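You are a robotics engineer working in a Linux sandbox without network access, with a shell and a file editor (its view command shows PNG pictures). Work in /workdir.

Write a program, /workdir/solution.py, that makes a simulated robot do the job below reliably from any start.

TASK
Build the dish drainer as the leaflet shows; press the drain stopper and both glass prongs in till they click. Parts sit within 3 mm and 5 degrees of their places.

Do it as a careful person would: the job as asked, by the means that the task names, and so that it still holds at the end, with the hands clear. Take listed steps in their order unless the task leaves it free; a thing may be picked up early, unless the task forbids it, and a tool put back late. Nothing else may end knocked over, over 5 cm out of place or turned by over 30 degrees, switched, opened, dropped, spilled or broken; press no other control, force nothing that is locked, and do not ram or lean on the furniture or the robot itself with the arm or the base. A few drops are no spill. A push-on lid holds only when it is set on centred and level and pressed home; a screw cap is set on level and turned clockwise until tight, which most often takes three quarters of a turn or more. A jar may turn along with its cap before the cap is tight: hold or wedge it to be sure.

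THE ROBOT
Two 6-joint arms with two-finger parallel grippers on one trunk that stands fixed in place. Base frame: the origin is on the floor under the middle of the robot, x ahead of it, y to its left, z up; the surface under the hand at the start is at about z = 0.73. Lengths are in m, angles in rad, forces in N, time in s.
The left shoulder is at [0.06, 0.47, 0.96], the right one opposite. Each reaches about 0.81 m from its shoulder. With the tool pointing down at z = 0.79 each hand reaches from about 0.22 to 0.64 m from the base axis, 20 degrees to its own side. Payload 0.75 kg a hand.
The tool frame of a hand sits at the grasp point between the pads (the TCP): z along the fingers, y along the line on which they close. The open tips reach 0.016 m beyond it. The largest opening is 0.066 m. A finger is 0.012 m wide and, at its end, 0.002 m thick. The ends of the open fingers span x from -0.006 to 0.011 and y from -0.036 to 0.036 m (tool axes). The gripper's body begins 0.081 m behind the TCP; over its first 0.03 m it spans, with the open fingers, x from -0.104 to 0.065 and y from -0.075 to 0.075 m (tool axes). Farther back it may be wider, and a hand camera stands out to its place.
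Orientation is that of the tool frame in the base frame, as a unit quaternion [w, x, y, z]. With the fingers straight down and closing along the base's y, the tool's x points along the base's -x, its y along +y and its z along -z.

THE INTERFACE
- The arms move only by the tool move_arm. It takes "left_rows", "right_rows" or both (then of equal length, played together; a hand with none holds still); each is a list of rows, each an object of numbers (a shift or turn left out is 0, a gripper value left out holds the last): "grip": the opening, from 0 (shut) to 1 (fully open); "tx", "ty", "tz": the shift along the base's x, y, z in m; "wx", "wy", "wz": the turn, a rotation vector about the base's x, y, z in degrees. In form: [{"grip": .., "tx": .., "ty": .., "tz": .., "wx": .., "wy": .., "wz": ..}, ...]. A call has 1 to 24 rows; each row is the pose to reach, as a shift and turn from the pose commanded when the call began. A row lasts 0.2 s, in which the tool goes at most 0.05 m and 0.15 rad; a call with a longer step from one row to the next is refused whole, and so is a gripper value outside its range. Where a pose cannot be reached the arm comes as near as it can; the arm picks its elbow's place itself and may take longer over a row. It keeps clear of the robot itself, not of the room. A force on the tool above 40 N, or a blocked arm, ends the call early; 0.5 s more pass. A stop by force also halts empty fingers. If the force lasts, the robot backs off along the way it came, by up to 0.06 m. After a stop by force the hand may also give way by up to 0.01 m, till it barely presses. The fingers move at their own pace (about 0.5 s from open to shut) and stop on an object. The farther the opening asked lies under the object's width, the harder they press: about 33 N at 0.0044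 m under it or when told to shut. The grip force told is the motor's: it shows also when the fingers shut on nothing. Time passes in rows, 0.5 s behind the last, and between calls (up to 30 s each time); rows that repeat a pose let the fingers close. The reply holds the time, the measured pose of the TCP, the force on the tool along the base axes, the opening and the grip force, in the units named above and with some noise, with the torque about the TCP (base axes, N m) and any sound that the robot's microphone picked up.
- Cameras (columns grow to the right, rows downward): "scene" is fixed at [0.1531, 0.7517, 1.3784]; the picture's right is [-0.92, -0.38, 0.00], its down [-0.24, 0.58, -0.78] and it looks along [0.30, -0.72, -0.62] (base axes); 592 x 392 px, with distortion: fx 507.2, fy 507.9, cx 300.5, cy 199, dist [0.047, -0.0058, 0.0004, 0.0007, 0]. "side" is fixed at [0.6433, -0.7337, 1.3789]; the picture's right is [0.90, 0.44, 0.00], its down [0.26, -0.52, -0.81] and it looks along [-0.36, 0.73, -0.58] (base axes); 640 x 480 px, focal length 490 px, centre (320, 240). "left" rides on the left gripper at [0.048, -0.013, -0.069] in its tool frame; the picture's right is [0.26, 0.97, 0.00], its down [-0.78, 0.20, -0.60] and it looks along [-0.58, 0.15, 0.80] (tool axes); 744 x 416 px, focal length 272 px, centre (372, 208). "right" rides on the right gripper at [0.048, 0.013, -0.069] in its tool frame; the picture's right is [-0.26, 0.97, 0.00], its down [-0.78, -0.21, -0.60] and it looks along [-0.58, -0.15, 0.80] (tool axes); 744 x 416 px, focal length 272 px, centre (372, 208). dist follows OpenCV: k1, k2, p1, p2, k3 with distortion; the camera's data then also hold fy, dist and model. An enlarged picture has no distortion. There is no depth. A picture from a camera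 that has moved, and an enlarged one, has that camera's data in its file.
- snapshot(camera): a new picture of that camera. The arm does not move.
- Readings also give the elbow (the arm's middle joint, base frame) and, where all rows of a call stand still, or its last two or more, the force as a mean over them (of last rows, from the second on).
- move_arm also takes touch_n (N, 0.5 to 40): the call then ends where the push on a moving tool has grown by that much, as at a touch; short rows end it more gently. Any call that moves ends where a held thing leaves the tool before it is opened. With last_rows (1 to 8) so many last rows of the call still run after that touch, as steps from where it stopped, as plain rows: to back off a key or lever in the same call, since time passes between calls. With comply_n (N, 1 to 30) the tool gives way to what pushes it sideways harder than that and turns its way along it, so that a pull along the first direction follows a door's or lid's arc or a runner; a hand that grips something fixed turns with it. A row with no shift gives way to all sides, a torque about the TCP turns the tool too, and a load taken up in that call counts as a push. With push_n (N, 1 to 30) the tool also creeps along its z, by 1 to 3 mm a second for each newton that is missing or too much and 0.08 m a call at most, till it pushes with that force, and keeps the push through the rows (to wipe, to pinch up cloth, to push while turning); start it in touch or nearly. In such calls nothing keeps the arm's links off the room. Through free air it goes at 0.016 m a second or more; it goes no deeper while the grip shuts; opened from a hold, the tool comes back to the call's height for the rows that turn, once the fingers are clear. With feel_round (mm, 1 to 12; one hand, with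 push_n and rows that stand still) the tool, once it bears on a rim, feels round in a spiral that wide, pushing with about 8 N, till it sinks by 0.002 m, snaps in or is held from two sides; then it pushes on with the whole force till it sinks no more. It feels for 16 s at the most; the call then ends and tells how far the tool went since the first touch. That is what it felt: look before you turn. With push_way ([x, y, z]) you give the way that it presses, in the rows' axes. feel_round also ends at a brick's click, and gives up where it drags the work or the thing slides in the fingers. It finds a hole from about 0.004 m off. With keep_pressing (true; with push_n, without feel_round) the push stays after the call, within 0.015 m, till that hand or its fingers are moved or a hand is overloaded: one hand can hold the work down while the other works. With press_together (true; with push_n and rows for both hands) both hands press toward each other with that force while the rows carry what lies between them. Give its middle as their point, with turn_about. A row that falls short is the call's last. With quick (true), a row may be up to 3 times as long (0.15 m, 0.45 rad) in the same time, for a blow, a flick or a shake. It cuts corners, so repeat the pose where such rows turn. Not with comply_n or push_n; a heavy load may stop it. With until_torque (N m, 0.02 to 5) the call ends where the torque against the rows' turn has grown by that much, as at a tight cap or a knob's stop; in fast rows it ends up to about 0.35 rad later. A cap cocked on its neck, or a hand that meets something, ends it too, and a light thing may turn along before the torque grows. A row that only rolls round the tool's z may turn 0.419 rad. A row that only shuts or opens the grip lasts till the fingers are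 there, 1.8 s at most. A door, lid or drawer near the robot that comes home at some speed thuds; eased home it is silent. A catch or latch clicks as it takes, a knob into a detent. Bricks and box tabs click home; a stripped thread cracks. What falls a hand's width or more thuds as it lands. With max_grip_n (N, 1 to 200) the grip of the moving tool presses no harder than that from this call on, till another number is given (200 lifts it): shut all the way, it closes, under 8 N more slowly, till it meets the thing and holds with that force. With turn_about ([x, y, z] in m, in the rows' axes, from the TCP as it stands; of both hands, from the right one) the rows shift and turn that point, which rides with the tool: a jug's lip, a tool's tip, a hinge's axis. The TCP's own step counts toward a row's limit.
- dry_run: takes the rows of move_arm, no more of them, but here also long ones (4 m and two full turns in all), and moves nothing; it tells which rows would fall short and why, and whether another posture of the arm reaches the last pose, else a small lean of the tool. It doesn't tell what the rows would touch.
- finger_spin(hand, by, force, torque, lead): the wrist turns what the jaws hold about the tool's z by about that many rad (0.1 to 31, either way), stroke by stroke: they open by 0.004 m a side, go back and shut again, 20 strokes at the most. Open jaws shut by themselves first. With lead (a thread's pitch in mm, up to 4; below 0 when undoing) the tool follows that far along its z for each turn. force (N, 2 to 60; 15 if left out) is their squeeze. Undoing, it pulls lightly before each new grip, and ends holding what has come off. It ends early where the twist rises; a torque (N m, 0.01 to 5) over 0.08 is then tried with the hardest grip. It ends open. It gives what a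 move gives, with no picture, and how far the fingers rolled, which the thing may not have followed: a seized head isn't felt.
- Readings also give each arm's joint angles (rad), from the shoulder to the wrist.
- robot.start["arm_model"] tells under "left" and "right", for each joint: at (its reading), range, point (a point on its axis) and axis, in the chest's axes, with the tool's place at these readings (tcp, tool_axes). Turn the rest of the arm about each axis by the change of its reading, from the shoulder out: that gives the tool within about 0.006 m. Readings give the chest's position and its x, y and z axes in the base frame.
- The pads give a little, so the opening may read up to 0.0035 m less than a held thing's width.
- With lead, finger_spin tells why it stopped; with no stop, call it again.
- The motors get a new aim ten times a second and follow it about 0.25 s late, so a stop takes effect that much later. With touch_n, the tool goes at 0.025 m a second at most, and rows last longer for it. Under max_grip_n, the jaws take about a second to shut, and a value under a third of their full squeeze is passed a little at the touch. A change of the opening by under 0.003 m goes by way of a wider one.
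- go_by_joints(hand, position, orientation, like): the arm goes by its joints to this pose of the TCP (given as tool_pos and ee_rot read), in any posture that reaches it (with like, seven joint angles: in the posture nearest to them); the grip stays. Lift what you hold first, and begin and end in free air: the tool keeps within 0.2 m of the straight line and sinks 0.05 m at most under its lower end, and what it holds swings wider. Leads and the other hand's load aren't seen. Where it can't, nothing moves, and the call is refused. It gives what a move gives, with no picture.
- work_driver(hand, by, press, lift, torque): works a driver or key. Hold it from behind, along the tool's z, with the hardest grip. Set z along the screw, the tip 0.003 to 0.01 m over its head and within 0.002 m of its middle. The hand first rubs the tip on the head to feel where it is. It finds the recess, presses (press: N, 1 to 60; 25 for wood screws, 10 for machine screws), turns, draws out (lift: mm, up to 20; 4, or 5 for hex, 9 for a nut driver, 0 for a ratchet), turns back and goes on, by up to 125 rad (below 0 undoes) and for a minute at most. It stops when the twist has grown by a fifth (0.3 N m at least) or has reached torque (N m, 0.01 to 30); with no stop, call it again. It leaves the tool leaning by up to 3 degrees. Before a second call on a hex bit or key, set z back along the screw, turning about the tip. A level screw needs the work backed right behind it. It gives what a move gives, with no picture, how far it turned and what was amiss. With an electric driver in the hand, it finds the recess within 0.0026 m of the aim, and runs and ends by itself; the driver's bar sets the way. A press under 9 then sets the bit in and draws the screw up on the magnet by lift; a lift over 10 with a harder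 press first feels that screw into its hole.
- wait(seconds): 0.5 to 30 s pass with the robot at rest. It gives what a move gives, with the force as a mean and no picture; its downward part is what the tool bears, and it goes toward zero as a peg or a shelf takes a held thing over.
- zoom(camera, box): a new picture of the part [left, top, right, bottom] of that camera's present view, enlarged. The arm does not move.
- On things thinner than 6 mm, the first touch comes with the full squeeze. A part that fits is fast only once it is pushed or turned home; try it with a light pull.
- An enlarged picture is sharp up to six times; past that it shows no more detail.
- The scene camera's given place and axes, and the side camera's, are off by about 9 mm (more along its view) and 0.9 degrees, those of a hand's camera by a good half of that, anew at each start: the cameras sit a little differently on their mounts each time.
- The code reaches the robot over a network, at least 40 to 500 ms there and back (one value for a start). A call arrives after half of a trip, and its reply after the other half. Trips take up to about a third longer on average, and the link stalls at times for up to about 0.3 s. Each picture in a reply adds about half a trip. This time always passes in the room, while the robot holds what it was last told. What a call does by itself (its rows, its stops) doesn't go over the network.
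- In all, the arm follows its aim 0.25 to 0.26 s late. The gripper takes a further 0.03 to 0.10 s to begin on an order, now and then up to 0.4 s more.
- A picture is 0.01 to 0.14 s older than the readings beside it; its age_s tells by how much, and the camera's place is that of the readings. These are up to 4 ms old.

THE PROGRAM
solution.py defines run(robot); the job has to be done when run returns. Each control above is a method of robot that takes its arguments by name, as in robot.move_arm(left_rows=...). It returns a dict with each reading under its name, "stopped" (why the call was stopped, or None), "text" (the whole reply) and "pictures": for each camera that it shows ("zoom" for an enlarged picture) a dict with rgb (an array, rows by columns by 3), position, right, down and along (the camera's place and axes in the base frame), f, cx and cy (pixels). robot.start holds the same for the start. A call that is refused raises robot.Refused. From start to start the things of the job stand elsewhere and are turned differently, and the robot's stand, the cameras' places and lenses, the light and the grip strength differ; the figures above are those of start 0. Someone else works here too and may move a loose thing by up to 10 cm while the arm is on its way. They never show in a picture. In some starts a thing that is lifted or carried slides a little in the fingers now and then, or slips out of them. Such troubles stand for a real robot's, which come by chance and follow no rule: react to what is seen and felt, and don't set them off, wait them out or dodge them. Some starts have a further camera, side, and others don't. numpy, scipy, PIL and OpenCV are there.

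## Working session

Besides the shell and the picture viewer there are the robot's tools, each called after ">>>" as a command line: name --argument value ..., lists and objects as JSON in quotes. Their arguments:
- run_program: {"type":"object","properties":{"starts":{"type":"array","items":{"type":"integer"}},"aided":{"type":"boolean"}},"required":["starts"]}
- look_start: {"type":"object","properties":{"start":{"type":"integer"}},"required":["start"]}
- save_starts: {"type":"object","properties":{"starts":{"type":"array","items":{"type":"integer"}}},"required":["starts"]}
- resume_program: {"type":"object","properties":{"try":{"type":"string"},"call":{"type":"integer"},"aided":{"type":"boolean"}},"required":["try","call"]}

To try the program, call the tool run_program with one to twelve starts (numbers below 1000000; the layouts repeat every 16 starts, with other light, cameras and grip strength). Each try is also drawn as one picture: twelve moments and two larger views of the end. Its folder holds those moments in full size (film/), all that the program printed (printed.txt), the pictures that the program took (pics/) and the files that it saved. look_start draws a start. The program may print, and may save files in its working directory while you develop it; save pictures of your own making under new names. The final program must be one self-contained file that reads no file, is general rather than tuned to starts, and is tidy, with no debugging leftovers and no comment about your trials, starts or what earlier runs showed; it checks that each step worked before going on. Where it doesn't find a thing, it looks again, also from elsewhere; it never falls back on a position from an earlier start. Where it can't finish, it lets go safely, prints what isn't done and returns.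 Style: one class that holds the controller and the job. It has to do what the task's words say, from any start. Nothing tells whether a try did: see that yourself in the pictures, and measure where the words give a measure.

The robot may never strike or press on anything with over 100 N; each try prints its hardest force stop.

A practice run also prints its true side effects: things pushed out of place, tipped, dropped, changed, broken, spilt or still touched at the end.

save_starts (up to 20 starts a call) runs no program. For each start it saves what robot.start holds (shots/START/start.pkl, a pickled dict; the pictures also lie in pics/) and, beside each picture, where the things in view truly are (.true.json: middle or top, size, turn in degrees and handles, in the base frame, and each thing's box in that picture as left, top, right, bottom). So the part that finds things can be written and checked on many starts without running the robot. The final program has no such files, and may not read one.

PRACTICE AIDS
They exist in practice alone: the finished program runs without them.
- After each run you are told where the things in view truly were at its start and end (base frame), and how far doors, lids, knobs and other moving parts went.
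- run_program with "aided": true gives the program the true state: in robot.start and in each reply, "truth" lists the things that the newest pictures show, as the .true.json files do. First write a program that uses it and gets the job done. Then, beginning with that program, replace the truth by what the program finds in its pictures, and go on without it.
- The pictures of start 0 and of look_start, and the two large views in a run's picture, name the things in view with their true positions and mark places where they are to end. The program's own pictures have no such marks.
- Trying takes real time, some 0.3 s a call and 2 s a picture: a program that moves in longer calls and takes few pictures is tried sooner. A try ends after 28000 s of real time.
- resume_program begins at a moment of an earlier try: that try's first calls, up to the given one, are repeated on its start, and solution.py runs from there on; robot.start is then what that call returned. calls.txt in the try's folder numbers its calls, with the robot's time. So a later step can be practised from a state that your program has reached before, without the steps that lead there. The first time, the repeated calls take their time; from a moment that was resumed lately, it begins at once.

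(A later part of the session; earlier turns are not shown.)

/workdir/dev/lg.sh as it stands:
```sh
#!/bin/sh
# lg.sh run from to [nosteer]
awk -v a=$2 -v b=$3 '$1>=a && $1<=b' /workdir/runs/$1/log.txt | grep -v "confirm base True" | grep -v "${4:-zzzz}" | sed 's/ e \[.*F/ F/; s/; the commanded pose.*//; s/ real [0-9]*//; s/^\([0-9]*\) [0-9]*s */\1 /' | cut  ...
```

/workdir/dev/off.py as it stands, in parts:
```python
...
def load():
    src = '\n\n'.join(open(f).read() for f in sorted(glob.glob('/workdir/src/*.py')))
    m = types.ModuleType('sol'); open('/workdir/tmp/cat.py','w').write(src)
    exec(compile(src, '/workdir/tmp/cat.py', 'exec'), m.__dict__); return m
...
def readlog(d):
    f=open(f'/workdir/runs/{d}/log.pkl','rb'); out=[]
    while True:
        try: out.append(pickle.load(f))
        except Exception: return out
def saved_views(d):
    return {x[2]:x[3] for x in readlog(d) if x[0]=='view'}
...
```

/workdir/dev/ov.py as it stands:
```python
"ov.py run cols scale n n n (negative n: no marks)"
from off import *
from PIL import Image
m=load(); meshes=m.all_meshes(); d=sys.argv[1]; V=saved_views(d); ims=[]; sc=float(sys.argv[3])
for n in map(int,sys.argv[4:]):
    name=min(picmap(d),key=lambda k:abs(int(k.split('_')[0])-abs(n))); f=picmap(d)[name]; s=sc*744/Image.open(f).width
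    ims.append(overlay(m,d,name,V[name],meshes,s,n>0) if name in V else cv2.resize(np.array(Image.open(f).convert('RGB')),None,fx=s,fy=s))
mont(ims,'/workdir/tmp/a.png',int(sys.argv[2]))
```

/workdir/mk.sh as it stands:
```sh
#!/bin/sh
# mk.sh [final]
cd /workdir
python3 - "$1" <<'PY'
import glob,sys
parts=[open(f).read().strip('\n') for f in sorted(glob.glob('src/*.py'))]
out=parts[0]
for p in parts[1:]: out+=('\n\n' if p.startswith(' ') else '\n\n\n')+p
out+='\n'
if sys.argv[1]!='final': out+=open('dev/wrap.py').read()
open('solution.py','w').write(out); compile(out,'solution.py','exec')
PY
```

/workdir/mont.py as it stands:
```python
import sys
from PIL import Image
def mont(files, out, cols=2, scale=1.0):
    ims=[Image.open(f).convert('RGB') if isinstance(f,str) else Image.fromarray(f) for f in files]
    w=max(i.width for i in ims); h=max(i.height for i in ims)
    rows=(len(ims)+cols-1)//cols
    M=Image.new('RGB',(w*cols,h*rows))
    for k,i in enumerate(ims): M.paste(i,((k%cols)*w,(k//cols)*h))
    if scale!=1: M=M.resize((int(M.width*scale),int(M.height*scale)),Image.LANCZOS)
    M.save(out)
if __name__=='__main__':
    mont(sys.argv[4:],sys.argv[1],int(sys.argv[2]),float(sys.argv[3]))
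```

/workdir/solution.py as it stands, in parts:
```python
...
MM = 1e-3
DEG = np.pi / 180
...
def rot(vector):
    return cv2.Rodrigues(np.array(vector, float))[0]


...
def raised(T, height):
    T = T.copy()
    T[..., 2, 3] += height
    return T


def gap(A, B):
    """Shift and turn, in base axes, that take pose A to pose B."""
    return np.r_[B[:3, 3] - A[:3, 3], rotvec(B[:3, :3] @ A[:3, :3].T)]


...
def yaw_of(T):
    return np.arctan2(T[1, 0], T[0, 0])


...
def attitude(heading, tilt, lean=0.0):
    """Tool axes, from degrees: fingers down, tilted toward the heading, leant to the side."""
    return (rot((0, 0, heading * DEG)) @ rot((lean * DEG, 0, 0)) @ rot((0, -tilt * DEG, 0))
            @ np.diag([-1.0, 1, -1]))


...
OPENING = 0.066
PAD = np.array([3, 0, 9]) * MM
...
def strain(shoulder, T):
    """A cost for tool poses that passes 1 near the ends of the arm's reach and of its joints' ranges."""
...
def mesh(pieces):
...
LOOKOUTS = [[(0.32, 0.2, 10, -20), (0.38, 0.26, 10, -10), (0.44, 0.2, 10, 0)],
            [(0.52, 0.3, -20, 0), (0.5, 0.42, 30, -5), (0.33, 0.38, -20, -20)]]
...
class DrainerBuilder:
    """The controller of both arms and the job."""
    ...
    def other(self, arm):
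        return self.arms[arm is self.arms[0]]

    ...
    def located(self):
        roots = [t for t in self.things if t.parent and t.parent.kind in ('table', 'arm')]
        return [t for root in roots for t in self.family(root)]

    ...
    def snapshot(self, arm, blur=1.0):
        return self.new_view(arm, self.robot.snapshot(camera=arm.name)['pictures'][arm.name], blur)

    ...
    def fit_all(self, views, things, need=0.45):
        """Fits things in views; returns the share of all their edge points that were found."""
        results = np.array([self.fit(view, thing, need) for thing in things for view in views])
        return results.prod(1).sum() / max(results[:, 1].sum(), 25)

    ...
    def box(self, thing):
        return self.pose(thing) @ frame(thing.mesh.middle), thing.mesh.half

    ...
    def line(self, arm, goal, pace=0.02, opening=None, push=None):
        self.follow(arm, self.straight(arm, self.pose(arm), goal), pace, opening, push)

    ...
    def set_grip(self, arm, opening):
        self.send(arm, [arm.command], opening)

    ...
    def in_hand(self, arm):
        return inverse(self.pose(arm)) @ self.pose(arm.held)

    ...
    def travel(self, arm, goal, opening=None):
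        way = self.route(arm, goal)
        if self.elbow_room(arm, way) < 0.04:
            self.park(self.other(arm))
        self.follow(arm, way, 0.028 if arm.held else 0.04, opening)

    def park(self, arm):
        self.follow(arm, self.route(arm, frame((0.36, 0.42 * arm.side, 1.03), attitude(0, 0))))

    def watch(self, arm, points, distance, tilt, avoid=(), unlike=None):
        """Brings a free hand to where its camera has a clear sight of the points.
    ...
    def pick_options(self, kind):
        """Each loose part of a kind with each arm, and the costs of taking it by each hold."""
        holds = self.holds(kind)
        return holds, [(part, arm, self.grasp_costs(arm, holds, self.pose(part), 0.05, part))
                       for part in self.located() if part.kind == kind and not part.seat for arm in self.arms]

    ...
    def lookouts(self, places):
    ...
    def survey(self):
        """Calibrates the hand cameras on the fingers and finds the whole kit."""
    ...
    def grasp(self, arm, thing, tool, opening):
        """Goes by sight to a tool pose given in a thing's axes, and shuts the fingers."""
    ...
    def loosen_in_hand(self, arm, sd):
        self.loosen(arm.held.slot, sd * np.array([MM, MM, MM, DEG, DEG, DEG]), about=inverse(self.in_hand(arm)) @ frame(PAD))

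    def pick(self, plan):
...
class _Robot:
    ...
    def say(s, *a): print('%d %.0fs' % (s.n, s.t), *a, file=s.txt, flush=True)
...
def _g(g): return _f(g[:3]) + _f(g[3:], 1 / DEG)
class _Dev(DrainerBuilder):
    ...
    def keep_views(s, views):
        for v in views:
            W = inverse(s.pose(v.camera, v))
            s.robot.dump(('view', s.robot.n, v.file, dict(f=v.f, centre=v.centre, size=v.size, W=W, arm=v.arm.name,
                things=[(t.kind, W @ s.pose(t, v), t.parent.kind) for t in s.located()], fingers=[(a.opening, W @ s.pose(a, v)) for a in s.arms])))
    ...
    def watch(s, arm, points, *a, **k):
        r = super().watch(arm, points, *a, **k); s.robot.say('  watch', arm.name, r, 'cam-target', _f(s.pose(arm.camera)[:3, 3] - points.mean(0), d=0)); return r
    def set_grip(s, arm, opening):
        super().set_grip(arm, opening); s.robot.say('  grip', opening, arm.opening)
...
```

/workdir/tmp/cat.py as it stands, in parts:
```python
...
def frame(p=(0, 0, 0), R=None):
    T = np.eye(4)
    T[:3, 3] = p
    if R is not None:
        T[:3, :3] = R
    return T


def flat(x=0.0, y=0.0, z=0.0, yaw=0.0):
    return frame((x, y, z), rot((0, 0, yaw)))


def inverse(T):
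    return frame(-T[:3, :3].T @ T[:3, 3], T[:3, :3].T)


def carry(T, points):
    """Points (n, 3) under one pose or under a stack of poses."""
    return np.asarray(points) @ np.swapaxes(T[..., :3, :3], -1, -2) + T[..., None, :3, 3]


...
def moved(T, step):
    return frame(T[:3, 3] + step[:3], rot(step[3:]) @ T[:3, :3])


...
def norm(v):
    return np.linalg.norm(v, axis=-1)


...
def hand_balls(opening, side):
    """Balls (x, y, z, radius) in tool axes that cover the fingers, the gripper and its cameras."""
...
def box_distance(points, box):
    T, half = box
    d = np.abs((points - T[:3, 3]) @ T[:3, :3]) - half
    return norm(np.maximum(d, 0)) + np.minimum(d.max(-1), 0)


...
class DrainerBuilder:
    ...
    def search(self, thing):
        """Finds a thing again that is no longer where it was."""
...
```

>>> run_program --starts '[15]' --aided true

```text
start 15: the program ran to its end; ended at 66 s after 450 calls; force stops 0; side effects: none; picture: runs/016_start15/film.png
truly, at the start (base frame, m): drainer base middle [0.452, 0.084, 0.742], turned -92.0 degrees; drainer rail middle [0.224, 0.268, 0.741], turned 86.0 degrees; drainer rail middle [0.213, -0.151, 0.741], turned 89.0 degrees; plate hoop middle [0.335, 0.473, 0.789], turned -77.0 degrees; plate hoop middle [0.343, 0.436, 0.789], turned -77.0 degrees; plate hoop middle [0.352, 0.398, 0.789], turned -77.0 degrees; plate hoop middle [0.36, 0.361, 0.789], turned -77.0 degrees; plate hoop middle [0.368, 0.324, 0.789], turned -77.0 degrees; cutlery cup middle [0.3, -0.148, 0.775], turned -62.0 degrees; cup divider middle [0.436, -0.257, 0.792], turned -57.0 degrees; glass prong middle [0.542, -0.173, 0.793], turned 86.0 degrees; glass prong middle [0.538, -0.225, 0.793],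 turned 86.0 degrees; drain stopper middle [0.409, -0.18, 0.743], turned 121.0 degrees; hoop holder middle [0.352, 0.398, 0.752], turned -77.0 degrees; divider rack middle [0.436, -0.257, 0.75], turned -57.0 degrees; prong holder middle [0.54, -0.199, 0.74], turned -94.0 degrees
truly, at the end (base frame, m): drainer base middle [0.452, 0.084, 0.742], turned -92.0 degrees; drainer rail middle [0.224, 0.268, 0.741], turned 86.0 degrees; drainer rail middle [0.213, -0.151, 0.741], turned 89.0 degrees; plate hoop middle [0.335, 0.473, 0.789], turned -77.0 degrees; plate hoop middle [0.343, 0.436, 0.789], turned -77.0 degrees; plate hoop middle [0.352, 0.398, 0.789], turned -77.0 degrees; plate hoop middle [0.36, 0.361, 0.789], turned -77.0 degrees; plate hoop middle [0.368, 0.324, 0.789], turned -77.0 degrees; cutlery cup middle [0.3, -0.148, 0.775], turned -62.0 degrees; cup divider middle [0.436, -0.257, 0.792], turned -57.0 degrees; glass prong middle [0.542, -0.173, 0.793], turned 86.0 degrees; glass prong middle [0.538, -0.225, 0.793], turned 86.0 degrees; drain stopper middle [0.409, -0.18, 0.743], turned 121.0 degrees; hoop holder middle [0.352, 0.398, 0.752], turned -77.0 degrees; divider rack middle [0.436, -0.257, 0.75], turned -57.0 degrees; prong holder middle [0.54, -0.199, 0.74], turned -94.0 degrees
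```

```bash
cd /workdir/dev && cat > t16.py <<'E'
from off import *
import re, collections
from scipy.optimize import least_squares
np.set_printoptions(precision=3,suppress=True,linewidth=200)
m=load(); rec=pickle.load(open('/workdir/runs/016_start15/rec.pkl','rb'))
print(collections.Counter((r[0],re.sub(r'[\d., ]+',' ',r[-1])[:150]) for r in rec).most_common(8))
def first(t,word):
    g=[int(a) for a,b in re.findall(r'\(row (\d+): ([^;]*)',t) if word in b]; return min(g) if g else None
B=[(r[1],r[2][first(r[3],'body')-1]) for r in rec if r[0]=='body' and first(r[3],'body')]
print(len(B))
def room(p,side,T):
    b=m.hand_balls(m.OPENING,side); box=(m.flat(0,0,p[1]-.5),np.array([p[0],.7,.5]))
    d=m.box_distance(m.carry(T,b[:,:3]),box)-b[:,3]; return d.min()-p[2],d.argmin()
s=least_squares(lambda p:[room(p,*x)[0] for x in B],[.18,.825,.01],loss='soft_l1',f_scale=.003); print(s.x,np.percentile(s.fun,[0,5,25,50,75,95,100]))
by=collections.defaultdict(list)
for x in B: d,k=room(s.x,*x); by[k].append(d)
for k,v in sorted(by.items()): print(m.hand_balls(m.OPENING,1)[k]*1e3,len(v),np.percentile(v,[0,50,100])*1e3)
E
python3 t16.py
```

```text
[(('hands', 'every row is in reach'), 190), (('body', "right hand would fall short: row (row : the arm would meet the robot's body; short by m and rad; no clear posture reaches the last pose from here)"), 112), (('body', "left hand would fall short: row (row : the arm would meet the robot's body; short by m and rad; no clear posture reaches the last pose from here)"), 86), (('body', 'left hand would fall short: row (row : joint at its end ( is at the shoulder); short by m and rad; no clear posture reaches the last pose from here)'), 21), (('body', 'right hand would fall short: row (row : joint at its end ( is at the shoulder); short by m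 and rad; no clear posture reaches the last pose from here)'), 15), (('body', 'every row is in reach'), 6), (('body', "left hand would fall short: row (row : the arm would meet the robot's body; short by m and rad; no clear posture reaches the last pose from here; it d"), 4), (('hands', 'left hand would fall short: row (row : the arm would meet the other arm; short by m and rad; another posture of the arm reaches the last pose)'), 4)]
205
[ 0.173  0.824 -0.003] [-0.013 -0.009 -0.004  0.     0.003  0.007  0.01 ]
[  0.  -34.   14.5   1.5] 4 [3.476 5.155 8.78 ]
[ 0.  34.  14.5  1.5] 3 [1.325 2.3   8.521]
[  7.  -34.   14.5   1.5] 10 [-3.632  1.653  5.46 ]
[ 7.  34.  14.5  1.5] 12 [-10.706   0.576   3.619]
[-2. 37.  5.  3.] 1 [0.171 0.171 0.171]
[  8. -37.   5.   3.] 3 [-0.183  1.407  5.06 ]
[ -5. -41.  -8.   6.] 1 [-3.886 -3.886 -3.886]
[-5. 41. -8.  6.] 3 [-3.121 -0.798  3.17 ]
[  8. -41.  -8.   6.] 4 [-3.755 -0.019  5.1  ]
[ 8. 41. -8.  6.] 2 [-4.598 -3.342 -2.086]
[ -9. -45. -25.   9.] 9 [-4.779 -1.071  5.602]
[ -9.  45. -25.   9.] 9 [-5.451 -3.354  5.746]
[  8. -45. -25.   9.] 2 [1.51  4.066 6.621]
[  8.  45. -25.   9.] 4 [-0.467  2.195  3.334]
[-13. -49. -47.  12.] 11 [-1.156  2.858  7.522]
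[-13.  49. -47.  12.] 8 [-2.394  0.871  4.53 ]
[ 16. -49. -47.  12.] 22 [-1.965  3.583  7.343]
[ 16.  49. -47.  12.] 19 [-1.878  3.421 10.059]
[  8.  51. -70.  13.] 1 [7.241 7.241 7.241]
[-12. -58. -98.  19.] 4 [-5.951 -0.713  3.072]
[-12.  58. -98.  19.] 5 [-5.935  0.87   8.807]
[ 12. -58. -98.  19.] 7 [-10.545  -0.872   6.838]
[ 12.  58. -98.  19.] 7 [-8.215 -0.102  6.683]
[ 52. -15. -73.  17.] 39 [-12.705  -3.965   3.325]
[ -84.    0. -114.   35.] 15 [-11.195  -6.83   -2.493]
```

```bash
cd /workdir/dev && cat > t17.py <<'E'
from off import *
import re
np.set_printoptions(precision=3,suppress=True,linewidth=200)
m=load()
def pose(r,n): w,*v=r[n+'_ee_rot']; return m.frame(r[n+'_tool_pos'],m.Rotation.from_quat([*v,w]).as_matrix())
for d,n,side in (('015_start14','right',-1),('015_start15','left',1)):
    for x in [x for x in readlog(d) if x[0]=='move_arm' and any('reach' in k for k in x[3])][:4]:
        T=pose(x[3],n)
        for o in (.04,.066):
            b=m.hand_balls(o,side); dd=m.box_distance(m.carry(T,b[:,:3]),m.TRUNK_BOX)-b[:,3]; print(x[1],T[:3,3],T[:3,0],T[:3,2],o,round(dd.min(),4),b[dd.argmin()])
rec=pickle.load(open('/workdir/runs/016_start15/rec.pkl','rb')); st=pickle.load(open('/workdir/shots/15/start.pkl','rb'))
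def room(A,B):
    a,b=m.hand_balls(.066,1),m.hand_balls(.066,-1); return (m.norm(m.carry(A,a[:,:3])[:,None]-m.carry(B,b[:,:3]))-a[:,3:]-b[:,3]).min()
ok=[]
for r in rec:
    if r[0]=='hands':
        l=[room(A,pose(st,'right')) for A in r[1]]; rr=[room(pose(st,'left'),B) for B in r[2]]
        if 'other' in r[3]:
            k=int(re.search(r'row (\d+)',r[3]).group(1))-1; print(r[3][:12],k,round(l[k],3),round(rr[k],3),round(room(r[1][k],r[2][k]),3))
        else: ok.append(min(l+rr))
print(np.sort(ok)[:12])
E
python3 t17.py
```

```text
94 [0.239 0.1   0.76 ] [ 0.075 -0.989 -0.129] [ 0.018  0.131 -0.991] 0.04 0.0066 [-0.01   0.038 -0.07   0.013]
94 [0.239 0.1   0.76 ] [ 0.075 -0.989 -0.129] [ 0.018  0.131 -0.991] 0.066 -0.0054 [-0.01   0.051 -0.07   0.013]
100 [0.238 0.1   0.763] [ 0.074 -0.988 -0.136] [ 0.03   0.138 -0.99 ] 0.04 0.0058 [-0.01   0.038 -0.07   0.013]
100 [0.238 0.1   0.763] [ 0.074 -0.988 -0.136] [ 0.03   0.138 -0.99 ] 0.066 -0.0059 [ 0.008  0.051 -0.07   0.013]
105 [0.239 0.1   0.763] [ 0.071 -0.988 -0.139] [ 0.04   0.142 -0.989] 0.04 0.0056 [-0.01   0.038 -0.07   0.013]
105 [0.239 0.1   0.763] [ 0.071 -0.988 -0.139] [ 0.04   0.142 -0.989] 0.066 -0.0063 [ 0.008  0.051 -0.07   0.013]
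111 [0.24  0.102 0.763] [ 0.081 -0.987 -0.139] [ 0.045  0.143 -0.989] 0.04 0.0068 [-0.01   0.038 -0.07   0.013]
111 [0.24  0.102 0.763] [ 0.081 -0.987 -0.139] [ 0.045  0.143 -0.989] 0.066 -0.005 [ 0.008  0.051 -0.07   0.013]
54 [0.226 0.267 0.754] [ 0.133  0.989 -0.058] [-0.197 -0.031 -0.98 ] 0.04 0.0061 [-0.013 -0.036 -0.047  0.012]
54 [0.226 0.267 0.754] [ 0.133  0.989 -0.058] [-0.197 -0.031 -0.98 ] 0.066 -0.0065 [-0.013 -0.049 -0.047  0.012]
60 [0.228 0.265 0.754] [0.144 0.989 0.024] [-0.19   0.052 -0.981] 0.04 0.0077 [-0.013 -0.036 -0.047  0.012]
60 [0.228 0.265 0.754] [0.144 0.989 0.024] [-0.19   0.052 -0.981] 0.066 -0.005 [-0.013 -0.049 -0.047  0.012]
66 [0.228 0.266 0.754] [0.147 0.989 0.028] [-0.188  0.056 -0.981] 0.04 0.0075 [-0.013 -0.036 -0.047  0.012]
66 [0.228 0.266 0.754] [0.147 0.989 0.028] [-0.188  0.056 -0.981] 0.066 -0.0052 [-0.013 -0.049 -0.047  0.012]
72 [0.227 0.265 0.753] [0.151 0.988 0.026] [-0.192  0.055 -0.98 ] 0.04 0.0068 [-0.013 -0.036 -0.047  0.012]
72 [0.227 0.265 0.753] [0.151 0.988 0.026] [-0.192  0.055 -0.98 ] 0.066 -0.0058 [-0.013 -0.049 -0.047  0.012]
left hand wo 0 0.085 0.238 0.115
right hand w 22 -0.033 0.149 -0.047
left hand wo 0 0.082 0.317 0.158
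left hand wo 22 -0.035 0.157 -0.045
left hand wo 17 -0.034 0.157 -0.044
right hand w 16 -0.034 0.156 -0.044
right hand w 0 0.116 0.313 0.176
left hand wo 18 -0.031 0.155 -0.044
right hand w 23 -0.031 0.143 -0.046
left hand wo 19 -0.039 0.167 -0.043
[-0.042 -0.04  -0.04  -0.04  -0.039 -0.039 -0.039 -0.039 -0.039 -0.039 -0.039 -0.038]
```

```bash
cd /workdir && cat > dev/e8.py <<'E'

def run(robot):
    import re
    b = DrainerBuilder(robot); arm = b.arms[1]
    def rows(arm, poses): return [dict(zip(('tx','ty','tz','wx','wy','wz'), (gap(arm.read, T) / [1,1,1,DEG,DEG,DEG]).tolist())) for T in poses]
    for opening in (0.066, 0.034, 0.0):
        b.set_grip(arm, opening); out = []
        for h, t, l in ((90,0,0),(90,0,12),(90,0,22),(90,0,30),(90,30,12),(0,0,0),(0,-15,0),(0,-30,0)):
            X = np.linspace(0.262, 0.17, 24); P = [frame((x, -0.15, 0.744), attitude(h, t, l)) @ frame(-PAD) for x in X]
            g = re.search(r'\(row (\d+): ([^;]*); short by (\S*)', robot.dry_run(right_rows=rows(arm, P))['text'])
            out.append((h, t, l, g and (float(X[int(g[1]) - 1].round(3)), g[2][-4:], g[3])))
        print(opening, out)
E
./mk.sh && cat dev/e8.py >> solution.py
```

```text
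(no output)
```

>>> run_program --starts '[15]' --aided true

```text
start 15: the program ran to its end; ended at 6 s after 27 calls; force stops 0; side effects: none; picture: runs/017_start15/film.png
truly, at the start (base frame, m): drainer base middle [0.452, 0.084, 0.742], turned -92.0 degrees; drainer rail middle [0.224, 0.268, 0.741], turned 86.0 degrees; drainer rail middle [0.213, -0.151, 0.741], turned 89.0 degrees; plate hoop middle [0.335, 0.473, 0.789], turned -77.0 degrees; plate hoop middle [0.343, 0.436, 0.789], turned -77.0 degrees; plate hoop middle [0.352, 0.398, 0.789], turned -77.0 degrees; plate hoop middle [0.36, 0.361, 0.789], turned -77.0 degrees; plate hoop middle [0.368, 0.324, 0.789], turned -77.0 degrees; cutlery cup middle [0.3, -0.148, 0.775], turned -62.0 degrees; cup divider middle [0.436, -0.257, 0.792], turned -57.0 degrees; glass prong middle [0.542, -0.173, 0.793], turned 86.0 degrees; glass prong middle [0.538, -0.225, 0.793], turned 86.0 degrees; drain stopper middle [0.409, -0.18, 0.743], turned 121.0 degrees; hoop holder middle [0.352, 0.398, 0.752], turned -77.0 degrees; divider rack middle [0.436, -0.257, 0.75], turned -57.0 degrees; prong holder middle [0.54, -0.199, 0.74], turned -94.0 degrees
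truly, at the end (base frame, m): drainer base middle [0.452, 0.084, 0.742], turned -92.0 degrees; drainer rail middle [0.224, 0.268, 0.741], turned 86.0 degrees; drainer rail middle [0.213, -0.151, 0.741], turned 89.0 degrees; plate hoop middle [0.335, 0.473, 0.789], turned -77.0 degrees; plate hoop middle [0.343, 0.436, 0.789], turned -77.0 degrees; plate hoop middle [0.352, 0.398, 0.789], turned -77.0 degrees; plate hoop middle [0.36, 0.361, 0.789], turned -77.0 degrees; plate hoop middle [0.368, 0.324, 0.789], turned -77.0 degrees; cutlery cup middle [0.3, -0.148, 0.775], turned -62.0 degrees; cup divider middle [0.436, -0.257, 0.792], turned -57.0 degrees; glass prong middle [0.542, -0.173, 0.793], turned 86.0 degrees; glass prong middle [0.538, -0.225, 0.793], turned 86.0 degrees; drain stopper middle [0.409, -0.18, 0.743], turned 121.0 degrees; hoop holder middle [0.352, 0.398, 0.752], turned -77.0 degrees; divider rack middle [0.436, -0.257, 0.75], turned -57.0 degrees; prong holder middle [0.54, -0.199, 0.74], turned -94.0 degrees
0.066 [(90, 0, 0, (0.234, 'body', '0.003')), (90, 0, 12, (0.218, 'body', '0.006')), (90, 0, 22, (0.21, 'body', '0.004')), (90, 0, 30, (0.206, 'body', '0.005')), (90, 30, 12, (0.23, 'body', '0.005')), (0, 0, 0, (0.226, 'body', '0.006')), (0, -15, 0, (0.182, 'body', '0.005')), (0, -30, 0, (0.174, 'body', '0.006'))]
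0.034 [(90, 0, 0, (0.214, 'body', '0.007')), (90, 0, 12, (0.202, 'body', '0.006')), (90, 0, 22, (0.194, 'body', '0.005')), (90, 0, 30, (0.19, 'body', '0.007')), (90, 30, 12, (0.23, 'body', '0.004')), (0, 0, 0, (0.226, 'body', '0.006')), (0, -15, 0, (0.182, 'body', '0.005')), (0, -30, 0, (0.174, 'body', '0.006'))]
0.0 [(90, 0, 0, (0.198, 'body', '0.005')), (90, 0, 12, (0.186, 'body', '0.005')), (90, 0, 22, (0.178, 'body', '0.005')), (90, 0, 30, (0.174, 'body', '0.006')), (90, 30, 12, (0.23, 'body', '0.004')), (0, 0, 0, (0.226, 'body', '0.006')), (0, -15, 0, (0.182, 'body', '0.005')), (0, -30, 0, (0.174, 'body', '0.006'))]
```

```bash
cd /workdir/dev && cat > t17.py <<'E'
from off import *
import re
np.set_printoptions(precision=3,suppress=True,linewidth=200)
m=load()
def pose(r,n): w,*v=r[n+'_ee_rot']; return m.frame(r[n+'_tool_pos'],m.Rotation.from_quat([*v,w]).as_matrix())
for d,n,side,rng in (('015_start14','right',-1,range(89,96)),('015_start15','left',1,range(49,56))):
    L=readlog(d); C=pose(L[0][3],n); print(L[0][3]['chest position'])
    for x in [x for x in L if x[0]=='move_arm' and n+'_rows' in x[2]]:
        r=x[2][n+'_rows'][-1]; C=m.moved(C,np.array([r[k] for k in ('tx','ty','tz','wx','wy','wz')])*[1,1,1,m.DEG,m.DEG,m.DEG]); T=pose(x[3],n)
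        if x[1] in rng: print(x[1],len(x[2][n+'_rows']),T[:3,3],x[3][n+'_grip_width'],m.gap(T,C))
for o,h,t,l,x in ((.066,90,0,0,.237),(.034,90,0,0,.221),(0,90,0,0,.203),(.034,90,0,12,.208),(.034,90,0,22,.199),(.034,90,30,12,.234),(.034,0,0,0,.232),(.034,0,-15,0,.187)):
    T=m.frame((x,-.15,.744),m.attitude(h,t,l))@m.frame(-m.PAD); b=m.hand_balls(o,-1); dd=m.box_distance(m.carry(T,b[:,:3]),m.TRUNK_BOX)-b[:,3]; print(o,h,t,l,round(dd.min(),4),b[dd.argmin()])
E
python3 t17.py
```

```text
[-0.0001, -0.0002, 0.96]
89 10 [0.247 0.089 0.824] 0.066 [-0.003  0.007  0.006  0.005 -0.01  -0.004]
91 5 [0.238 0.098 0.785] 0.0399 [-0.001  0.007  0.002  0.013 -0.012 -0.001]
93 6 [0.238 0.101 0.763] 0.0399 [ 0.002  0.005  0.     0.005 -0.016 -0.002]
94 3 [0.239 0.1   0.76 ] 0.0399 [ 0.004  0.005 -0.007 -0.    -0.024 -0.008]
95 5 [0.242 0.092 0.821] 0.066 [ 0.005  0.009  0.019  0.034 -0.031 -0.009]
[0.0001, 0.0, 0.96]
49 13 [0.244 0.275 0.827] 0.066 [-0.003  0.    -0.006  0.018 -0.014 -0.004]
51 5 [0.231 0.27  0.778] 0.0399 [-0.003 -0.001 -0.009  0.012 -0.012 -0.01 ]
53 5 [0.226 0.266 0.756] 0.0399 [-0.003 -0.    -0.008  0.012 -0.012 -0.007]
54 3 [0.226 0.267 0.754] 0.0399 [-0.005 -0.001 -0.013  0.011 -0.012 -0.005]
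55 8 [0.241 0.266 0.821] 0.066 [-0.004 -0.    -0.013  0.016 -0.011 -0.01 ]
0.066 90 0 0 -0.007 [-0.01   0.051 -0.07   0.013]
0.034 90 0 0 -0.007 [-0.01   0.035 -0.07   0.013]
0 90 0 0 -0.0089 [ 0.052  0.015 -0.073  0.017]
0.034 90 0 12 -0.0046 [-0.013  0.033 -0.047  0.012]
0.034 90 0 22 -0.0042 [-0.009  0.029 -0.025  0.009]
0.034 90 30 12 0.0043 [ 0.012  0.058 -0.098  0.019]
0.034 0 0 0 -0.0138 [ 0.052  0.015 -0.073  0.017]
0.034 0 -15 0 -0.0061 [ 0.052  0.015 -0.073  0.017]
```

```bash
cd /workdir && W=150 dev/lg.sh 015_start9 305 345 | sed 's/inhand//' | awk '!/steer/ || $1>322'; W=150 dev/lg.sh 015_start9 346 406 steer | sed 's/inhand//' | tail -7;  W=150 dev/lg.sh 015_start9 400 406; cd dev; python3 ov.py 015_start9 2 0.9 320 321 333 334
```

```text
306 grip 0 0.0111
309 watch right True cam-target [88 -242 110]
311 inspect [3.2 2.2 48.4][1.7 -0.7 0.0] hof:0.63/81 hoh:0.68/200  [-1.3 1.2 1.3][-0.5 -0.3 0.3] err [-0.4 -1.4 0.2] tilt 2
316 inspect [3.3 3.1 34.8][0.1 -0.8 -0.2] hof:0.71/95 hoo:0.67/227  [-1.1 0.4 0.6][-0.2 -0.6 0.1] err [-0.5 -0.2 -0.3] tilt 1
321 inspect [2.5 2.9 27.1][0.8 -1.7 -0.3] hof:0.58/95 hoo:0.57/197  [-2.8 1.5 0.6][-0.9 -1.7 0.2] err [-0.1 -1.0 -1.0] tilt 2
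323 steer [0.6 1.6 22.9][0.3 0.0 0.0] push None F [-12 21 2]
324 steer [0.3 0.2 22.2][0.2 0.1 0.3] push 0.0 F [-10 22 4]
325 steer [0.8 -2.3 21.8][-0.3 0.1 0.3] push 2.0 F [-8 18 8]
328 inspect [3.8 -2.0 21.7][-0.3 -1.6 0.1] hof:0.50/100 hoo:0.52/219  [-2.7 -0.1 0.1][-0.0 -1.8 0.2] err [0.1 -3.0 -1.4] tilt 4
330 steer [0.8 -2.9 37.8][-0.3 -0.2 -0.1] push None F [8 -6 -8]
331 steer [0.2 -1.0 38.3][0.0 -0.2 0.1] push None F [-2 8 -4]
332 steer [-0.0 -0.9 38.3][0.0 -0.1 0.2] push None F [-6 12 -2]
333 steer [-0.2 -0.8 38.3][0.0 0.1 0.2] push None F [-8 16 -0]
334 steer [0.1 -2.1 38.0][-0.2 -0.1 -0.2] push None F [5 -2 6]
336 inspect [5.2 -1.2 38.4][-0.2 -2.8 -0.1] hof:0.62/96 hoo:0.63/214  [-4.9 0.4 -0.7][-0.2 -2.7 0.1] err [-0.6 0.8 -0.7] tilt 3
337 steer [1.8 1.1 33.6][-0.2 -0.1 0.3] push None F [-13 22 -1]
338 steer [1.9 0.7 32.9][-0.2 -0.0 0.3] push None F [-3 10 4]
339 steer [1.7 -0.2 31.8][-0.3 -0.1 0.1] push None F [-1 9 4]
340 steer [1.7 -0.5 31.0][-0.3 -0.1 0.1] push None F [7 1 6]
341 steer [-0.7 2.3 24.5][0.6 0.4 0.2] push None F [-11 24 -2]
343 inspect [4.7 2.0 24.6][0.7 -2.8 0.5] hof:0.68/96 hoo:0.60/196  [-5.3 0.1 0.2][-0.1 -3.2 -0.1] err [-0.1 1.2 -0.6] tilt 3
344 steer [0.3 0.4 24.2][-0.3 -0.4 0.0] push None F [-10 19 0]
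345 steer [0.4 0.2 24.0][0.1 -0.2 0.0] push 0.0 F [-13 23 2]
381 inspect [3.5 0.0 25.1][0.0 -3.1 0.4] hof:0.63/112 hoo:0.56/199  [-6.0 -0.5 -1.4][0.3 -3.4 -0.3] err [0.2 0.9 -2.1] tilt 5
391 inspect [1.7 5.4 27.9][-0.1 -2.5 0.7] hof:0.56/115 hoo:0.43/187  [-3.9 0.1 -5.1][0.1 -2.4 -0.4] err [-0.3 2.4 0.7] tilt 7
394 inspect [-6.0 9.2 31.1][0.2 -4.4 0.5] hof:0.64/127 hoo:0.51/200  [-3.1 -1.7 1.6][1.0 -2.8 0.1] err [-1.6 0.9 -2.2] tilt 6
398 inspect [-18.1 17.2 27.9][-0.7 -0.1 -0.2] hof:0.72/129 hoo:0.54/226  [-1.0 -0.8 -1.5][0.5 -0.2 0.4] err [-0.8 0.8 -1.2] tilt 2
406 !! stopped in row 2 (left hand): the force on the tool passed its limit at 40 N (the readings are from after the stop)
406 FAILED stopped in row 2 (left hand): the force on the tool passed its limit at 40 N (the readings are from after the stop)
406 END [-15.2 14.0 15.7][-0.7 -0.2 0.4] err [1.9 -2.4 -13.4] tilt 2
400 steer [-17.6 19.3 20.7][-0.3 -0.4 0.0] push None F [9 -8 4]
401 steer [-16.4 18.0 17.7][-0.1 -0.0 0.2] push 0.0 F [-24 25 -2]
402 steer [-15.7 16.6 16.0][-0.1 -0.0 0.1] push 0.0 F [-18 17 3]
403 steer [-15.2 14.9 15.5][-0.3 -0.1 0.2] push 0.0 F [18 -19 12]
404 steer [-15.2 14.5 15.5][-0.5 -0.1 0.2] push 4.0 F [4 -3 15]
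405 steer [-15.0 14.5 15.3][-0.5 -0.2 0.2] push 8.0 F [18 -18 26]
406 !! stopped in row 2 (left hand): the force on the tool passed its limit at 40 N (the readings are from after the stop)
406 FAILED stopped in row 2 (left hand): the force on the tool passed its limit at 40 N (the readings are from after the stop)
406 END [-15.2 14.0 15.7][-0.7 -0.2 0.4] err [1.9 -2.4 -13.4] tilt 2
```

View /workdir/tmp/a.png

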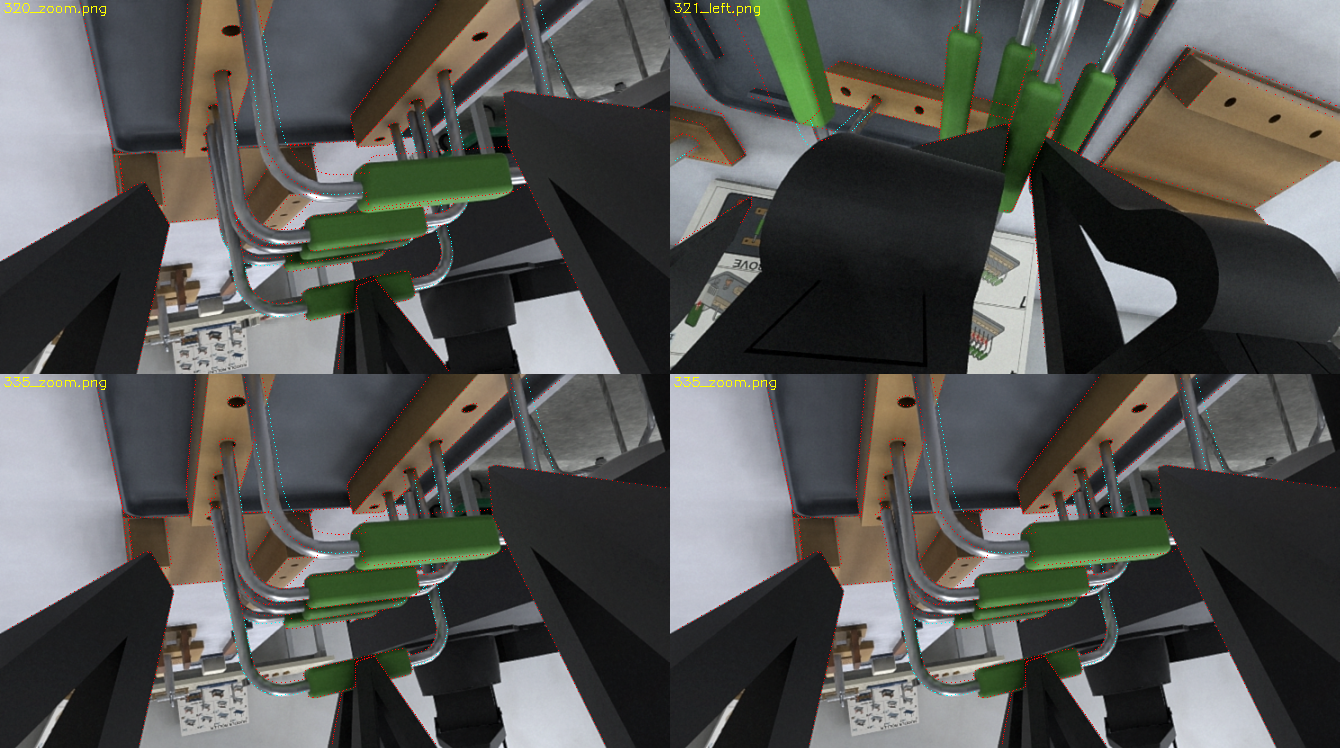

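```bash
cd /workdir && python3 - <<'E'
import glob,re,numpy as np
for f in sorted(glob.glob('runs/01[345]_*/log.txt')):
    out=[]
    for blk in open(f).read().split('INSTALL ')[1:]:
        g=np.array([[float(v) for v in (a+' '+b).split()] for a,b in re.findall(r'inhand \[(.*?)\]\[(.*?)\]',blk)])
        if len(g)>1:
            k=np.abs(g[1:,3:]).max()
            if k>1.5 or np.abs(g[0,3:]).max()>3 or np.abs(g[:,2]).max()>2.5: out.append('%s ry%s z%s'%(blk.split()[0],g[:5,4],g[:4,2]))
    print(f[5:-8],*out,sep=' | ')
E
cd dev; python3 - <<'E'
from off import *
m=load(); np.set_printoptions(precision=1,suppress=True)
for d in ['015_start9']:
    V=saved_views(d); L={x[1]:x[3] for x in readlog(d) if x[0]=='move_arm'}
    for n,v in V.items():
        h=[M for k,M,p in v['things'] if p=='arm' and k=='hoop']; c=int(n[:3])
        if h and 'left' in n and 230<c<360:
            T=m.inverse(h[0])@v['fingers'][0][1]; r=L[max(k for k in L if k<c)]; print(n,r['time_s'],'tip',m.carry(T,[[.0035,0,.016]])[0]*1e3,'tilt %.1f'%np.degrees(np.arcsin(T[1,2])),r['left_grip_width'],r['left_grip_force'])
E
```

```text
013_start8 | rail ry[ 0.8 -0.3  0.1] z[-3.2  0.2  0.2]
014_start0
014_start1
014_start3
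014_start5
014_start6
014_start7
015_start10
015_start11
015_start12 | hoop ry[ 0.8  0.  -3.5 -5.2  0.4] z[-0.6  0.1 -3.2 -6. ]
015_start13
015_start14
015_start15
015_start2 | hoop ry[-0.2 -0.4 -0.1] z[6.6 0.  0.1] | hoop ry[ 0.  -0.1 -0.1] z[1.  0.2 3.2] | cup ry[0.1 0.1 0.1] z[ 6.5 -0.1  0.1]
015_start3
015_start4
015_start6
015_start9 | rail ry[ 0.3 -0.1  0. ] z[-2.9  0.2  0.1] | hoop ry[-0.3 -0.6 -1.7 -1.8 -2.7] z[1.3 0.6 0.6 0.1]
236_left.png 364.5 tip [ 0.  -5.  90.6] tilt -49.3 0.0111 29.5
239_left.png 367.0 tip [ 0.1 -5.2 90.4] tilt -49.5 0.0111 28.5
246_left.png 374.4 tip [ 0.1 -5.1 90.5] tilt -49.4 0.0111 29.3
274_left.png 423.0 tip [-0.1  2.6 92.9] tilt 24.8 0.0111 28.8
279_left.png 428.8 tip [-0.2  2.4 93.6] tilt 25.2 0.0111 29.3
283_left.png 432.4 tip [-0.1  2.4 92.9] tilt 25.0 0.0111 28.9
311_left.png 481.1 tip [-0.4  1.7 89.5] tilt -10.0 0.0111 28.9
316_left.png 486.2 tip [-0.4  1.9 89.9] tilt -9.3 0.0111 29.1
321_left.png 491.2 tip [-0.5  2.  90.2] tilt -7.6 0.0112 29.1
328_left.png 498.9 tip [-0.3  1.9 90. ] tilt -5.9 0.0118 29.4
336_left.png 508.4 tip [-0.3  2.4 89. ] tilt -3.1 0.0112 29.1
343_left.png 516.3 tip [-0.3  2.8 89.2] tilt 0.0 0.0111 28.9
349_left.png 522.9 tip [-0.4  3.2 89.8] tilt 3.1 0.0112 29.8
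357_left.png 532.6 tip [-0.4  3.2 90.5] tilt 6.0 0.0112 28.7
```

```bash
cd /workdir && cat > dev/e8.py <<'E'

def run(robot):
    r = _Robot(robot); b = _Dev(r); b.survey(); L, R = b.arms
    def measure(arm, tag):
        H = b.in_hand(arm); b.loosen_in_hand(arm, [2, 0.5, 2, 1, 10, 1])
        views = [b.snapshot(b.other(arm)), b.snapshot(arm)]; s = b.fit_all(views, [arm.held], 0.3); b.keep_views(views)
        c = b.box(arm.held)[0][:3, 3]; t = min(r.truth, key=lambda t: norm(c - t['centre']))
        r.say('MEAS', tag, '%.2f' % s, _g(gap(H, b.in_hand(arm))), 'est tilt %.1f' % (np.arccos(b.pose(arm.held)[2, 2]) / DEG), t['name'], t['tilt'], arm.opening)
    def drop(arm):
        arm.held.parent = None; arm.held = None; b.set_grip(arm, min(arm.opening + 0.006, OPENING)); b.line(arm, raised(b.pose(arm), 0.05))
    def take(kind, point, tilt, heading, arm, width, opening):
        part = max((t for t in b.located() if t.kind == kind), key=lambda t: -norm(b.pose(t)[:3, 3] - arm.shoulder))
        tools = [flat(yaw=a) @ frame(np.array(point) * MM, attitude(heading, tilt)) @ frame(-PAD) for a in (0, np.pi)]
        tool = min(tools, key=lambda T: strain(arm.shoulder, b.pose(part) @ T))
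        b.plan = Record(arm=arm, part=part, tool=tool, hold=Record(width=width * MM, opening=opening * MM), seat=b.seats[0], spin=np.eye(4)); b.pick(b.plan)
    def test(arm, tag):
        T = frame((0.38, 0.1 * arm.side, 0.97), rot((0, 0, -arm.side * 1.0 - yaw_of(b.pose(arm)) + np.pi)) @ b.pose(arm)[:3, :3])
        b.travel(arm, T); b.watch(b.other(arm), carry(b.pose(arm.held), arm.held.mesh.corners), 0.24, 45); measure(arm, tag)
        r.wait(seconds=15); measure(arm, 'after 15 s')
        b.line(arm, b.pose(arm) @ frame(R=rot((0, 15 * DEG, 0)))); measure(arm, 'turned 15')
        b.park(b.other(arm))
    jobs = [('rail', (-35, 0, 14), 20, 0, R, 24, 40), ('rail', (-65, 0, 14), 20, 0, L, 24, 40), ('hoop', (0, 0, 97), 10, 90, L, 12, 24), ('hoop', (0, -10, 99), 30, 90, L, 12, 24),
            ('hoop', (0, -14, 97), 45, 90, L, 12, 24), ('hoop', (0, -21, 98), 55, 90, L, 12, 24), ('hoop', (0, -21, 100), 30, 90, L, 12, 24)]
    for kind in ('stopper', 'cup', 'divider', 'prong', 'prong'):
        try:
            seat = [s for s in b.seats if s.kind == 'stopper'][0]; holds, opts = b.pick_options(kind)
            c, part, arm, h, t = min(((h.cost + c.min(), p, a, h, h.tools[c.argmin()]) for p, a, cs in opts for h, c in zip(holds, cs)), key=lambda x: x[0])
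            b.grasp(arm, part, t, h.opening); b.line(arm, raised(b.pose(arm), 0.036), 0.007); arm.held = part; drop(arm)
        except RuntimeError as e: r.say('FAILED', e)
    b.keep_views(b.lookouts(LOOKOUTS[0]))
    for k, job in enumerate(jobs):
        arm = job[4]
        try:
            take(*job); test(arm, str(job[:3]))
            b.travel(arm, frame(b.pose(b.base)[:3, 3] + [-0.06 + 0.015 * k, (0.12 - 0.03 * k) * arm.side, 0.06 if k < 2 else 0.17], b.pose(arm)[:3, :3])); drop(arm)
        except RuntimeError as e:
            r.say('FAILED', e)
            if arm.held: drop(arm)
    b.keep_views(b.lookouts(LOOKOUTS[0]))
E
./mk.sh && cp solution.py tmp/sol_018.py && cat dev/e8.py >> solution.py
```

```text
(no output)
```

>>> run_program --starts '[0,1,9]' --aided true

```text
start 0: the program ran to its end; ended at 469 s after 239 calls; force stops 0; side effects: none; picture: runs/018_start0/film.png
truly, at the start (base frame, m): drainer base middle [0.494, -0.008, 0.742], turned -89.0 degrees; drainer rail middle [0.273, 0.077, 0.741], turned -92.0 degrees; drainer rail middle [0.328, -0.156, 0.741], turned -76.0 degrees; plate hoop middle [0.434, 0.403, 0.789], turned -82.0 degrees; plate hoop middle [0.439, 0.365, 0.789], turned -82.0 degrees; plate hoop middle [0.444, 0.327, 0.789], turned -82.0 degrees; plate hoop middle [0.449, 0.29, 0.789], turned -82.0 degrees; plate hoop middle [0.454, 0.252, 0.789], turned -82.0 degrees; cutlery cup middle [0.439, -0.251, 0.775], turned -87.0 degrees; cup divider middle [0.412, -0.374, 0.792], turned -81.0 degrees; glass prong middle [0.618, -0.279, 0.793], turned 99.0 degrees; glass prong middle [0.626, -0.331, 0.793], turned 99.0 degrees; drain stopper middle [0.308, -0.292, 0.743], turned -37.0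 degrees; hoop holder middle [0.444, 0.327, 0.752], turned -82.0 degrees; divider rack middle [0.412, -0.374, 0.75], turned -81.0 degrees; prong holder middle [0.622, -0.305, 0.74], turned -81.0 degrees
truly, at the end (base frame, m): drainer base middle [0.494, -0.008, 0.742], turned -89.0 degrees; drainer rail middle [0.472, 0.035, 0.749], turned 123.0 degrees; drainer rail middle [0.434, -0.097, 0.761], turned -114.0 degrees; plate hoop middle [0.485, 0.097, 0.752], turned -39.0 degrees; plate hoop middle [0.53, 0.063, 0.752], turned -32.0 degrees; plate hoop middle [0.522, 0.045, 0.759], turned 18.0 degrees; plate hoop middle [0.533, 0.002, 0.76], turned 34.0 degrees; plate hoop middle [0.458, 0.25, 0.789], turned -82.0 degrees; cutlery cup middle [0.476, -0.304, 0.775], turned -88.0 degrees; cup divider middle [0.411, -0.369, 0.792], turned -81.0 degrees; glass prong middle [0.619, -0.279, 0.793], turned 100.0 degrees; glass prong middle [0.628, -0.33, 0.793], turned 93.0 degrees; drain stopper middle [0.306, -0.303, 0.744], turned -26.0 degrees; hoop holder middle [0.448, 0.325, 0.752], turned -82.0 degrees; divider rack middle [0.412, -0.374, 0.75], turned -81.0 degrees; prong holder middle [0.623, -0.305, 0.74], turned -80.0 degrees

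start 1: the program ran to its end; ended at 467 s after 266 calls; force stops 0; side effects: none; picture: runs/018_start1/film.png
truly, at the start (base frame, m): drainer base middle [0.544, 0.037, 0.742], turned -87.0 degrees; drainer rail middle [0.353, 0.18, 0.741], turned -98.0 degrees; drainer rail middle [0.368, -0.046, 0.741], turned -107.0 degrees; plate hoop middle [0.604, 0.45, 0.789], turned -84.0 degrees; plate hoop middle [0.608, 0.412, 0.789], turned -84.0 degrees; plate hoop middle [0.612, 0.374, 0.789], turned -84.0 degrees; plate hoop middle [0.615, 0.337, 0.789], turned -84.0 degrees; plate hoop middle [0.619, 0.299, 0.789], turned -84.0 degrees; cutlery cup middle [0.502, -0.194, 0.775], turned 3.0 degrees; cup divider middle [0.418, -0.216, 0.792], turned -75.0 degrees; glass prong middle [0.619, -0.219, 0.793], turned 89.0 degrees; glass prong middle [0.618, -0.271, 0.793], turned 89.0 degrees; drain stopper middle [0.357, -0.304, 0.743], turned -127.0 degrees; divider rack middle [0.418, -0.216, 0.75], turned -75.0 degrees; hoop holder middle [0.612, 0.374, 0.752], turned -84.0 degrees
truly, at the end (base frame, m): drainer base middle [0.544, 0.037, 0.742], turned -87.0 degrees; drainer rail middle [0.52, 0.077, 0.75], turned -52.0 degrees; drainer rail middle [0.493, -0.054, 0.761], turned -109.0 degrees; plate hoop middle [0.589, 0.177, 0.754], turned 69.0 degrees; plate hoop middle [0.558, 0.125, 0.76], turned 52.0 degrees; plate hoop middle [0.597, 0.093, 0.753], turned -127.0 degrees; plate hoop middle [0.587, 0.028, 0.757], turned -84.0 degrees; plate hoop middle [0.536, 0.069, 0.774], turned 129.0 degrees; cutlery cup middle [0.5, -0.193, 0.775], turned 3.0 degrees; cup divider middle [0.414, -0.212, 0.792], turned -75.0 degrees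; glass prong middle [0.613, -0.216, 0.793], turned 78.0 degrees; glass prong middle [0.613, -0.268, 0.793], turned 98.0 degrees; drain stopper middle [0.331, -0.296, 0.741], turned -109.0 degrees; divider rack middle [0.415, -0.217, 0.75], turned -75.0 degrees; prong holder middle [0.613, -0.242, 0.74], turned -91.0 degrees; hoop holder middle [0.616, 0.374, 0.752], turned -84.0 degrees

start 9: the program ran to its end; ended at 500 s after 237 calls; force stops 1, the hardest at 40 N; side effects: none; picture: runs/018_start9/film.png
truly, at the start (base frame, m): drainer base middle [0.488, -0.054, 0.742], turned -88.0 degrees; drainer rail middle [0.302, 0.19, 0.741], turned 75.0 degrees; drainer rail middle [0.313, -0.098, 0.741], turned 112.0 degrees; plate hoop middle [0.439, 0.314, 0.789], turned -93.0 degrees; plate hoop middle [0.437, 0.276, 0.789], turned -93.0 degrees; plate hoop middle [0.435, 0.238, 0.789], turned -93.0 degrees; plate hoop middle [0.433, 0.2, 0.789], turned -93.0 degrees; plate hoop middle [0.431, 0.162, 0.789], turned -93.0 degrees; cutlery cup middle [0.45, -0.299, 0.775], turned -168.0 degrees; cup divider middle [0.519, -0.448, 0.792], turned -73.0 degrees; glass prong middle [0.548, -0.263, 0.793], turned 90.0 degrees; glass prong middle [0.548, -0.315, 0.793], turned 90.0 degrees; drain stopper middle [0.383, -0.346, 0.743], turned -88.0 degrees; hoop holder middle [0.435, 0.238, 0.752], turned -93.0 degrees; prong holder middle [0.548, -0.289, 0.74], turned -90.0 degrees; divider rack middle [0.519, -0.448, 0.75], turned -73.0 degrees
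truly, at the end (base frame, m): drainer base middle [0.488, -0.054, 0.742], turned -88.0 degrees; drainer rail middle [0.305, 0.189, 0.741], turned 73.0 degrees; drainer rail middle [0.431, -0.136, 0.756], turned 63.0 degrees; plate hoop middle [0.413, 0.087, 0.761], turned -56.0 degrees; plate hoop middle [0.394, -0.052, 0.76], turned 35.0 degrees; plate hoop middle [0.501, -0.135, 0.757], turned 178.0 degrees; plate hoop middle [0.523, -0.059, 0.754], turned 32.0 degrees; plate hoop middle [0.499, 0.002, 0.751], turned 92.0 degrees; cutlery cup middle [0.45, -0.298, 0.775], turned -168.0 degrees; cup divider middle [0.521, -0.453, 0.792], turned -73.0 degrees; glass prong middle [0.541, -0.258, 0.793], turned 107.0 degrees; glass prong middle [0.565, -0.307, 0.798], turned 106.0 degrees; drain stopper middle [0.387, -0.319, 0.741], turned 66.0 degrees; hoop holder middle [0.456, 0.225, 0.752], turned -95.0 degrees; prong holder middle [0.544, -0.284, 0.74], turned -84.0 degrees; leaflet middle [0.719, -0.086, 0.863], turned -90.0 degrees
```

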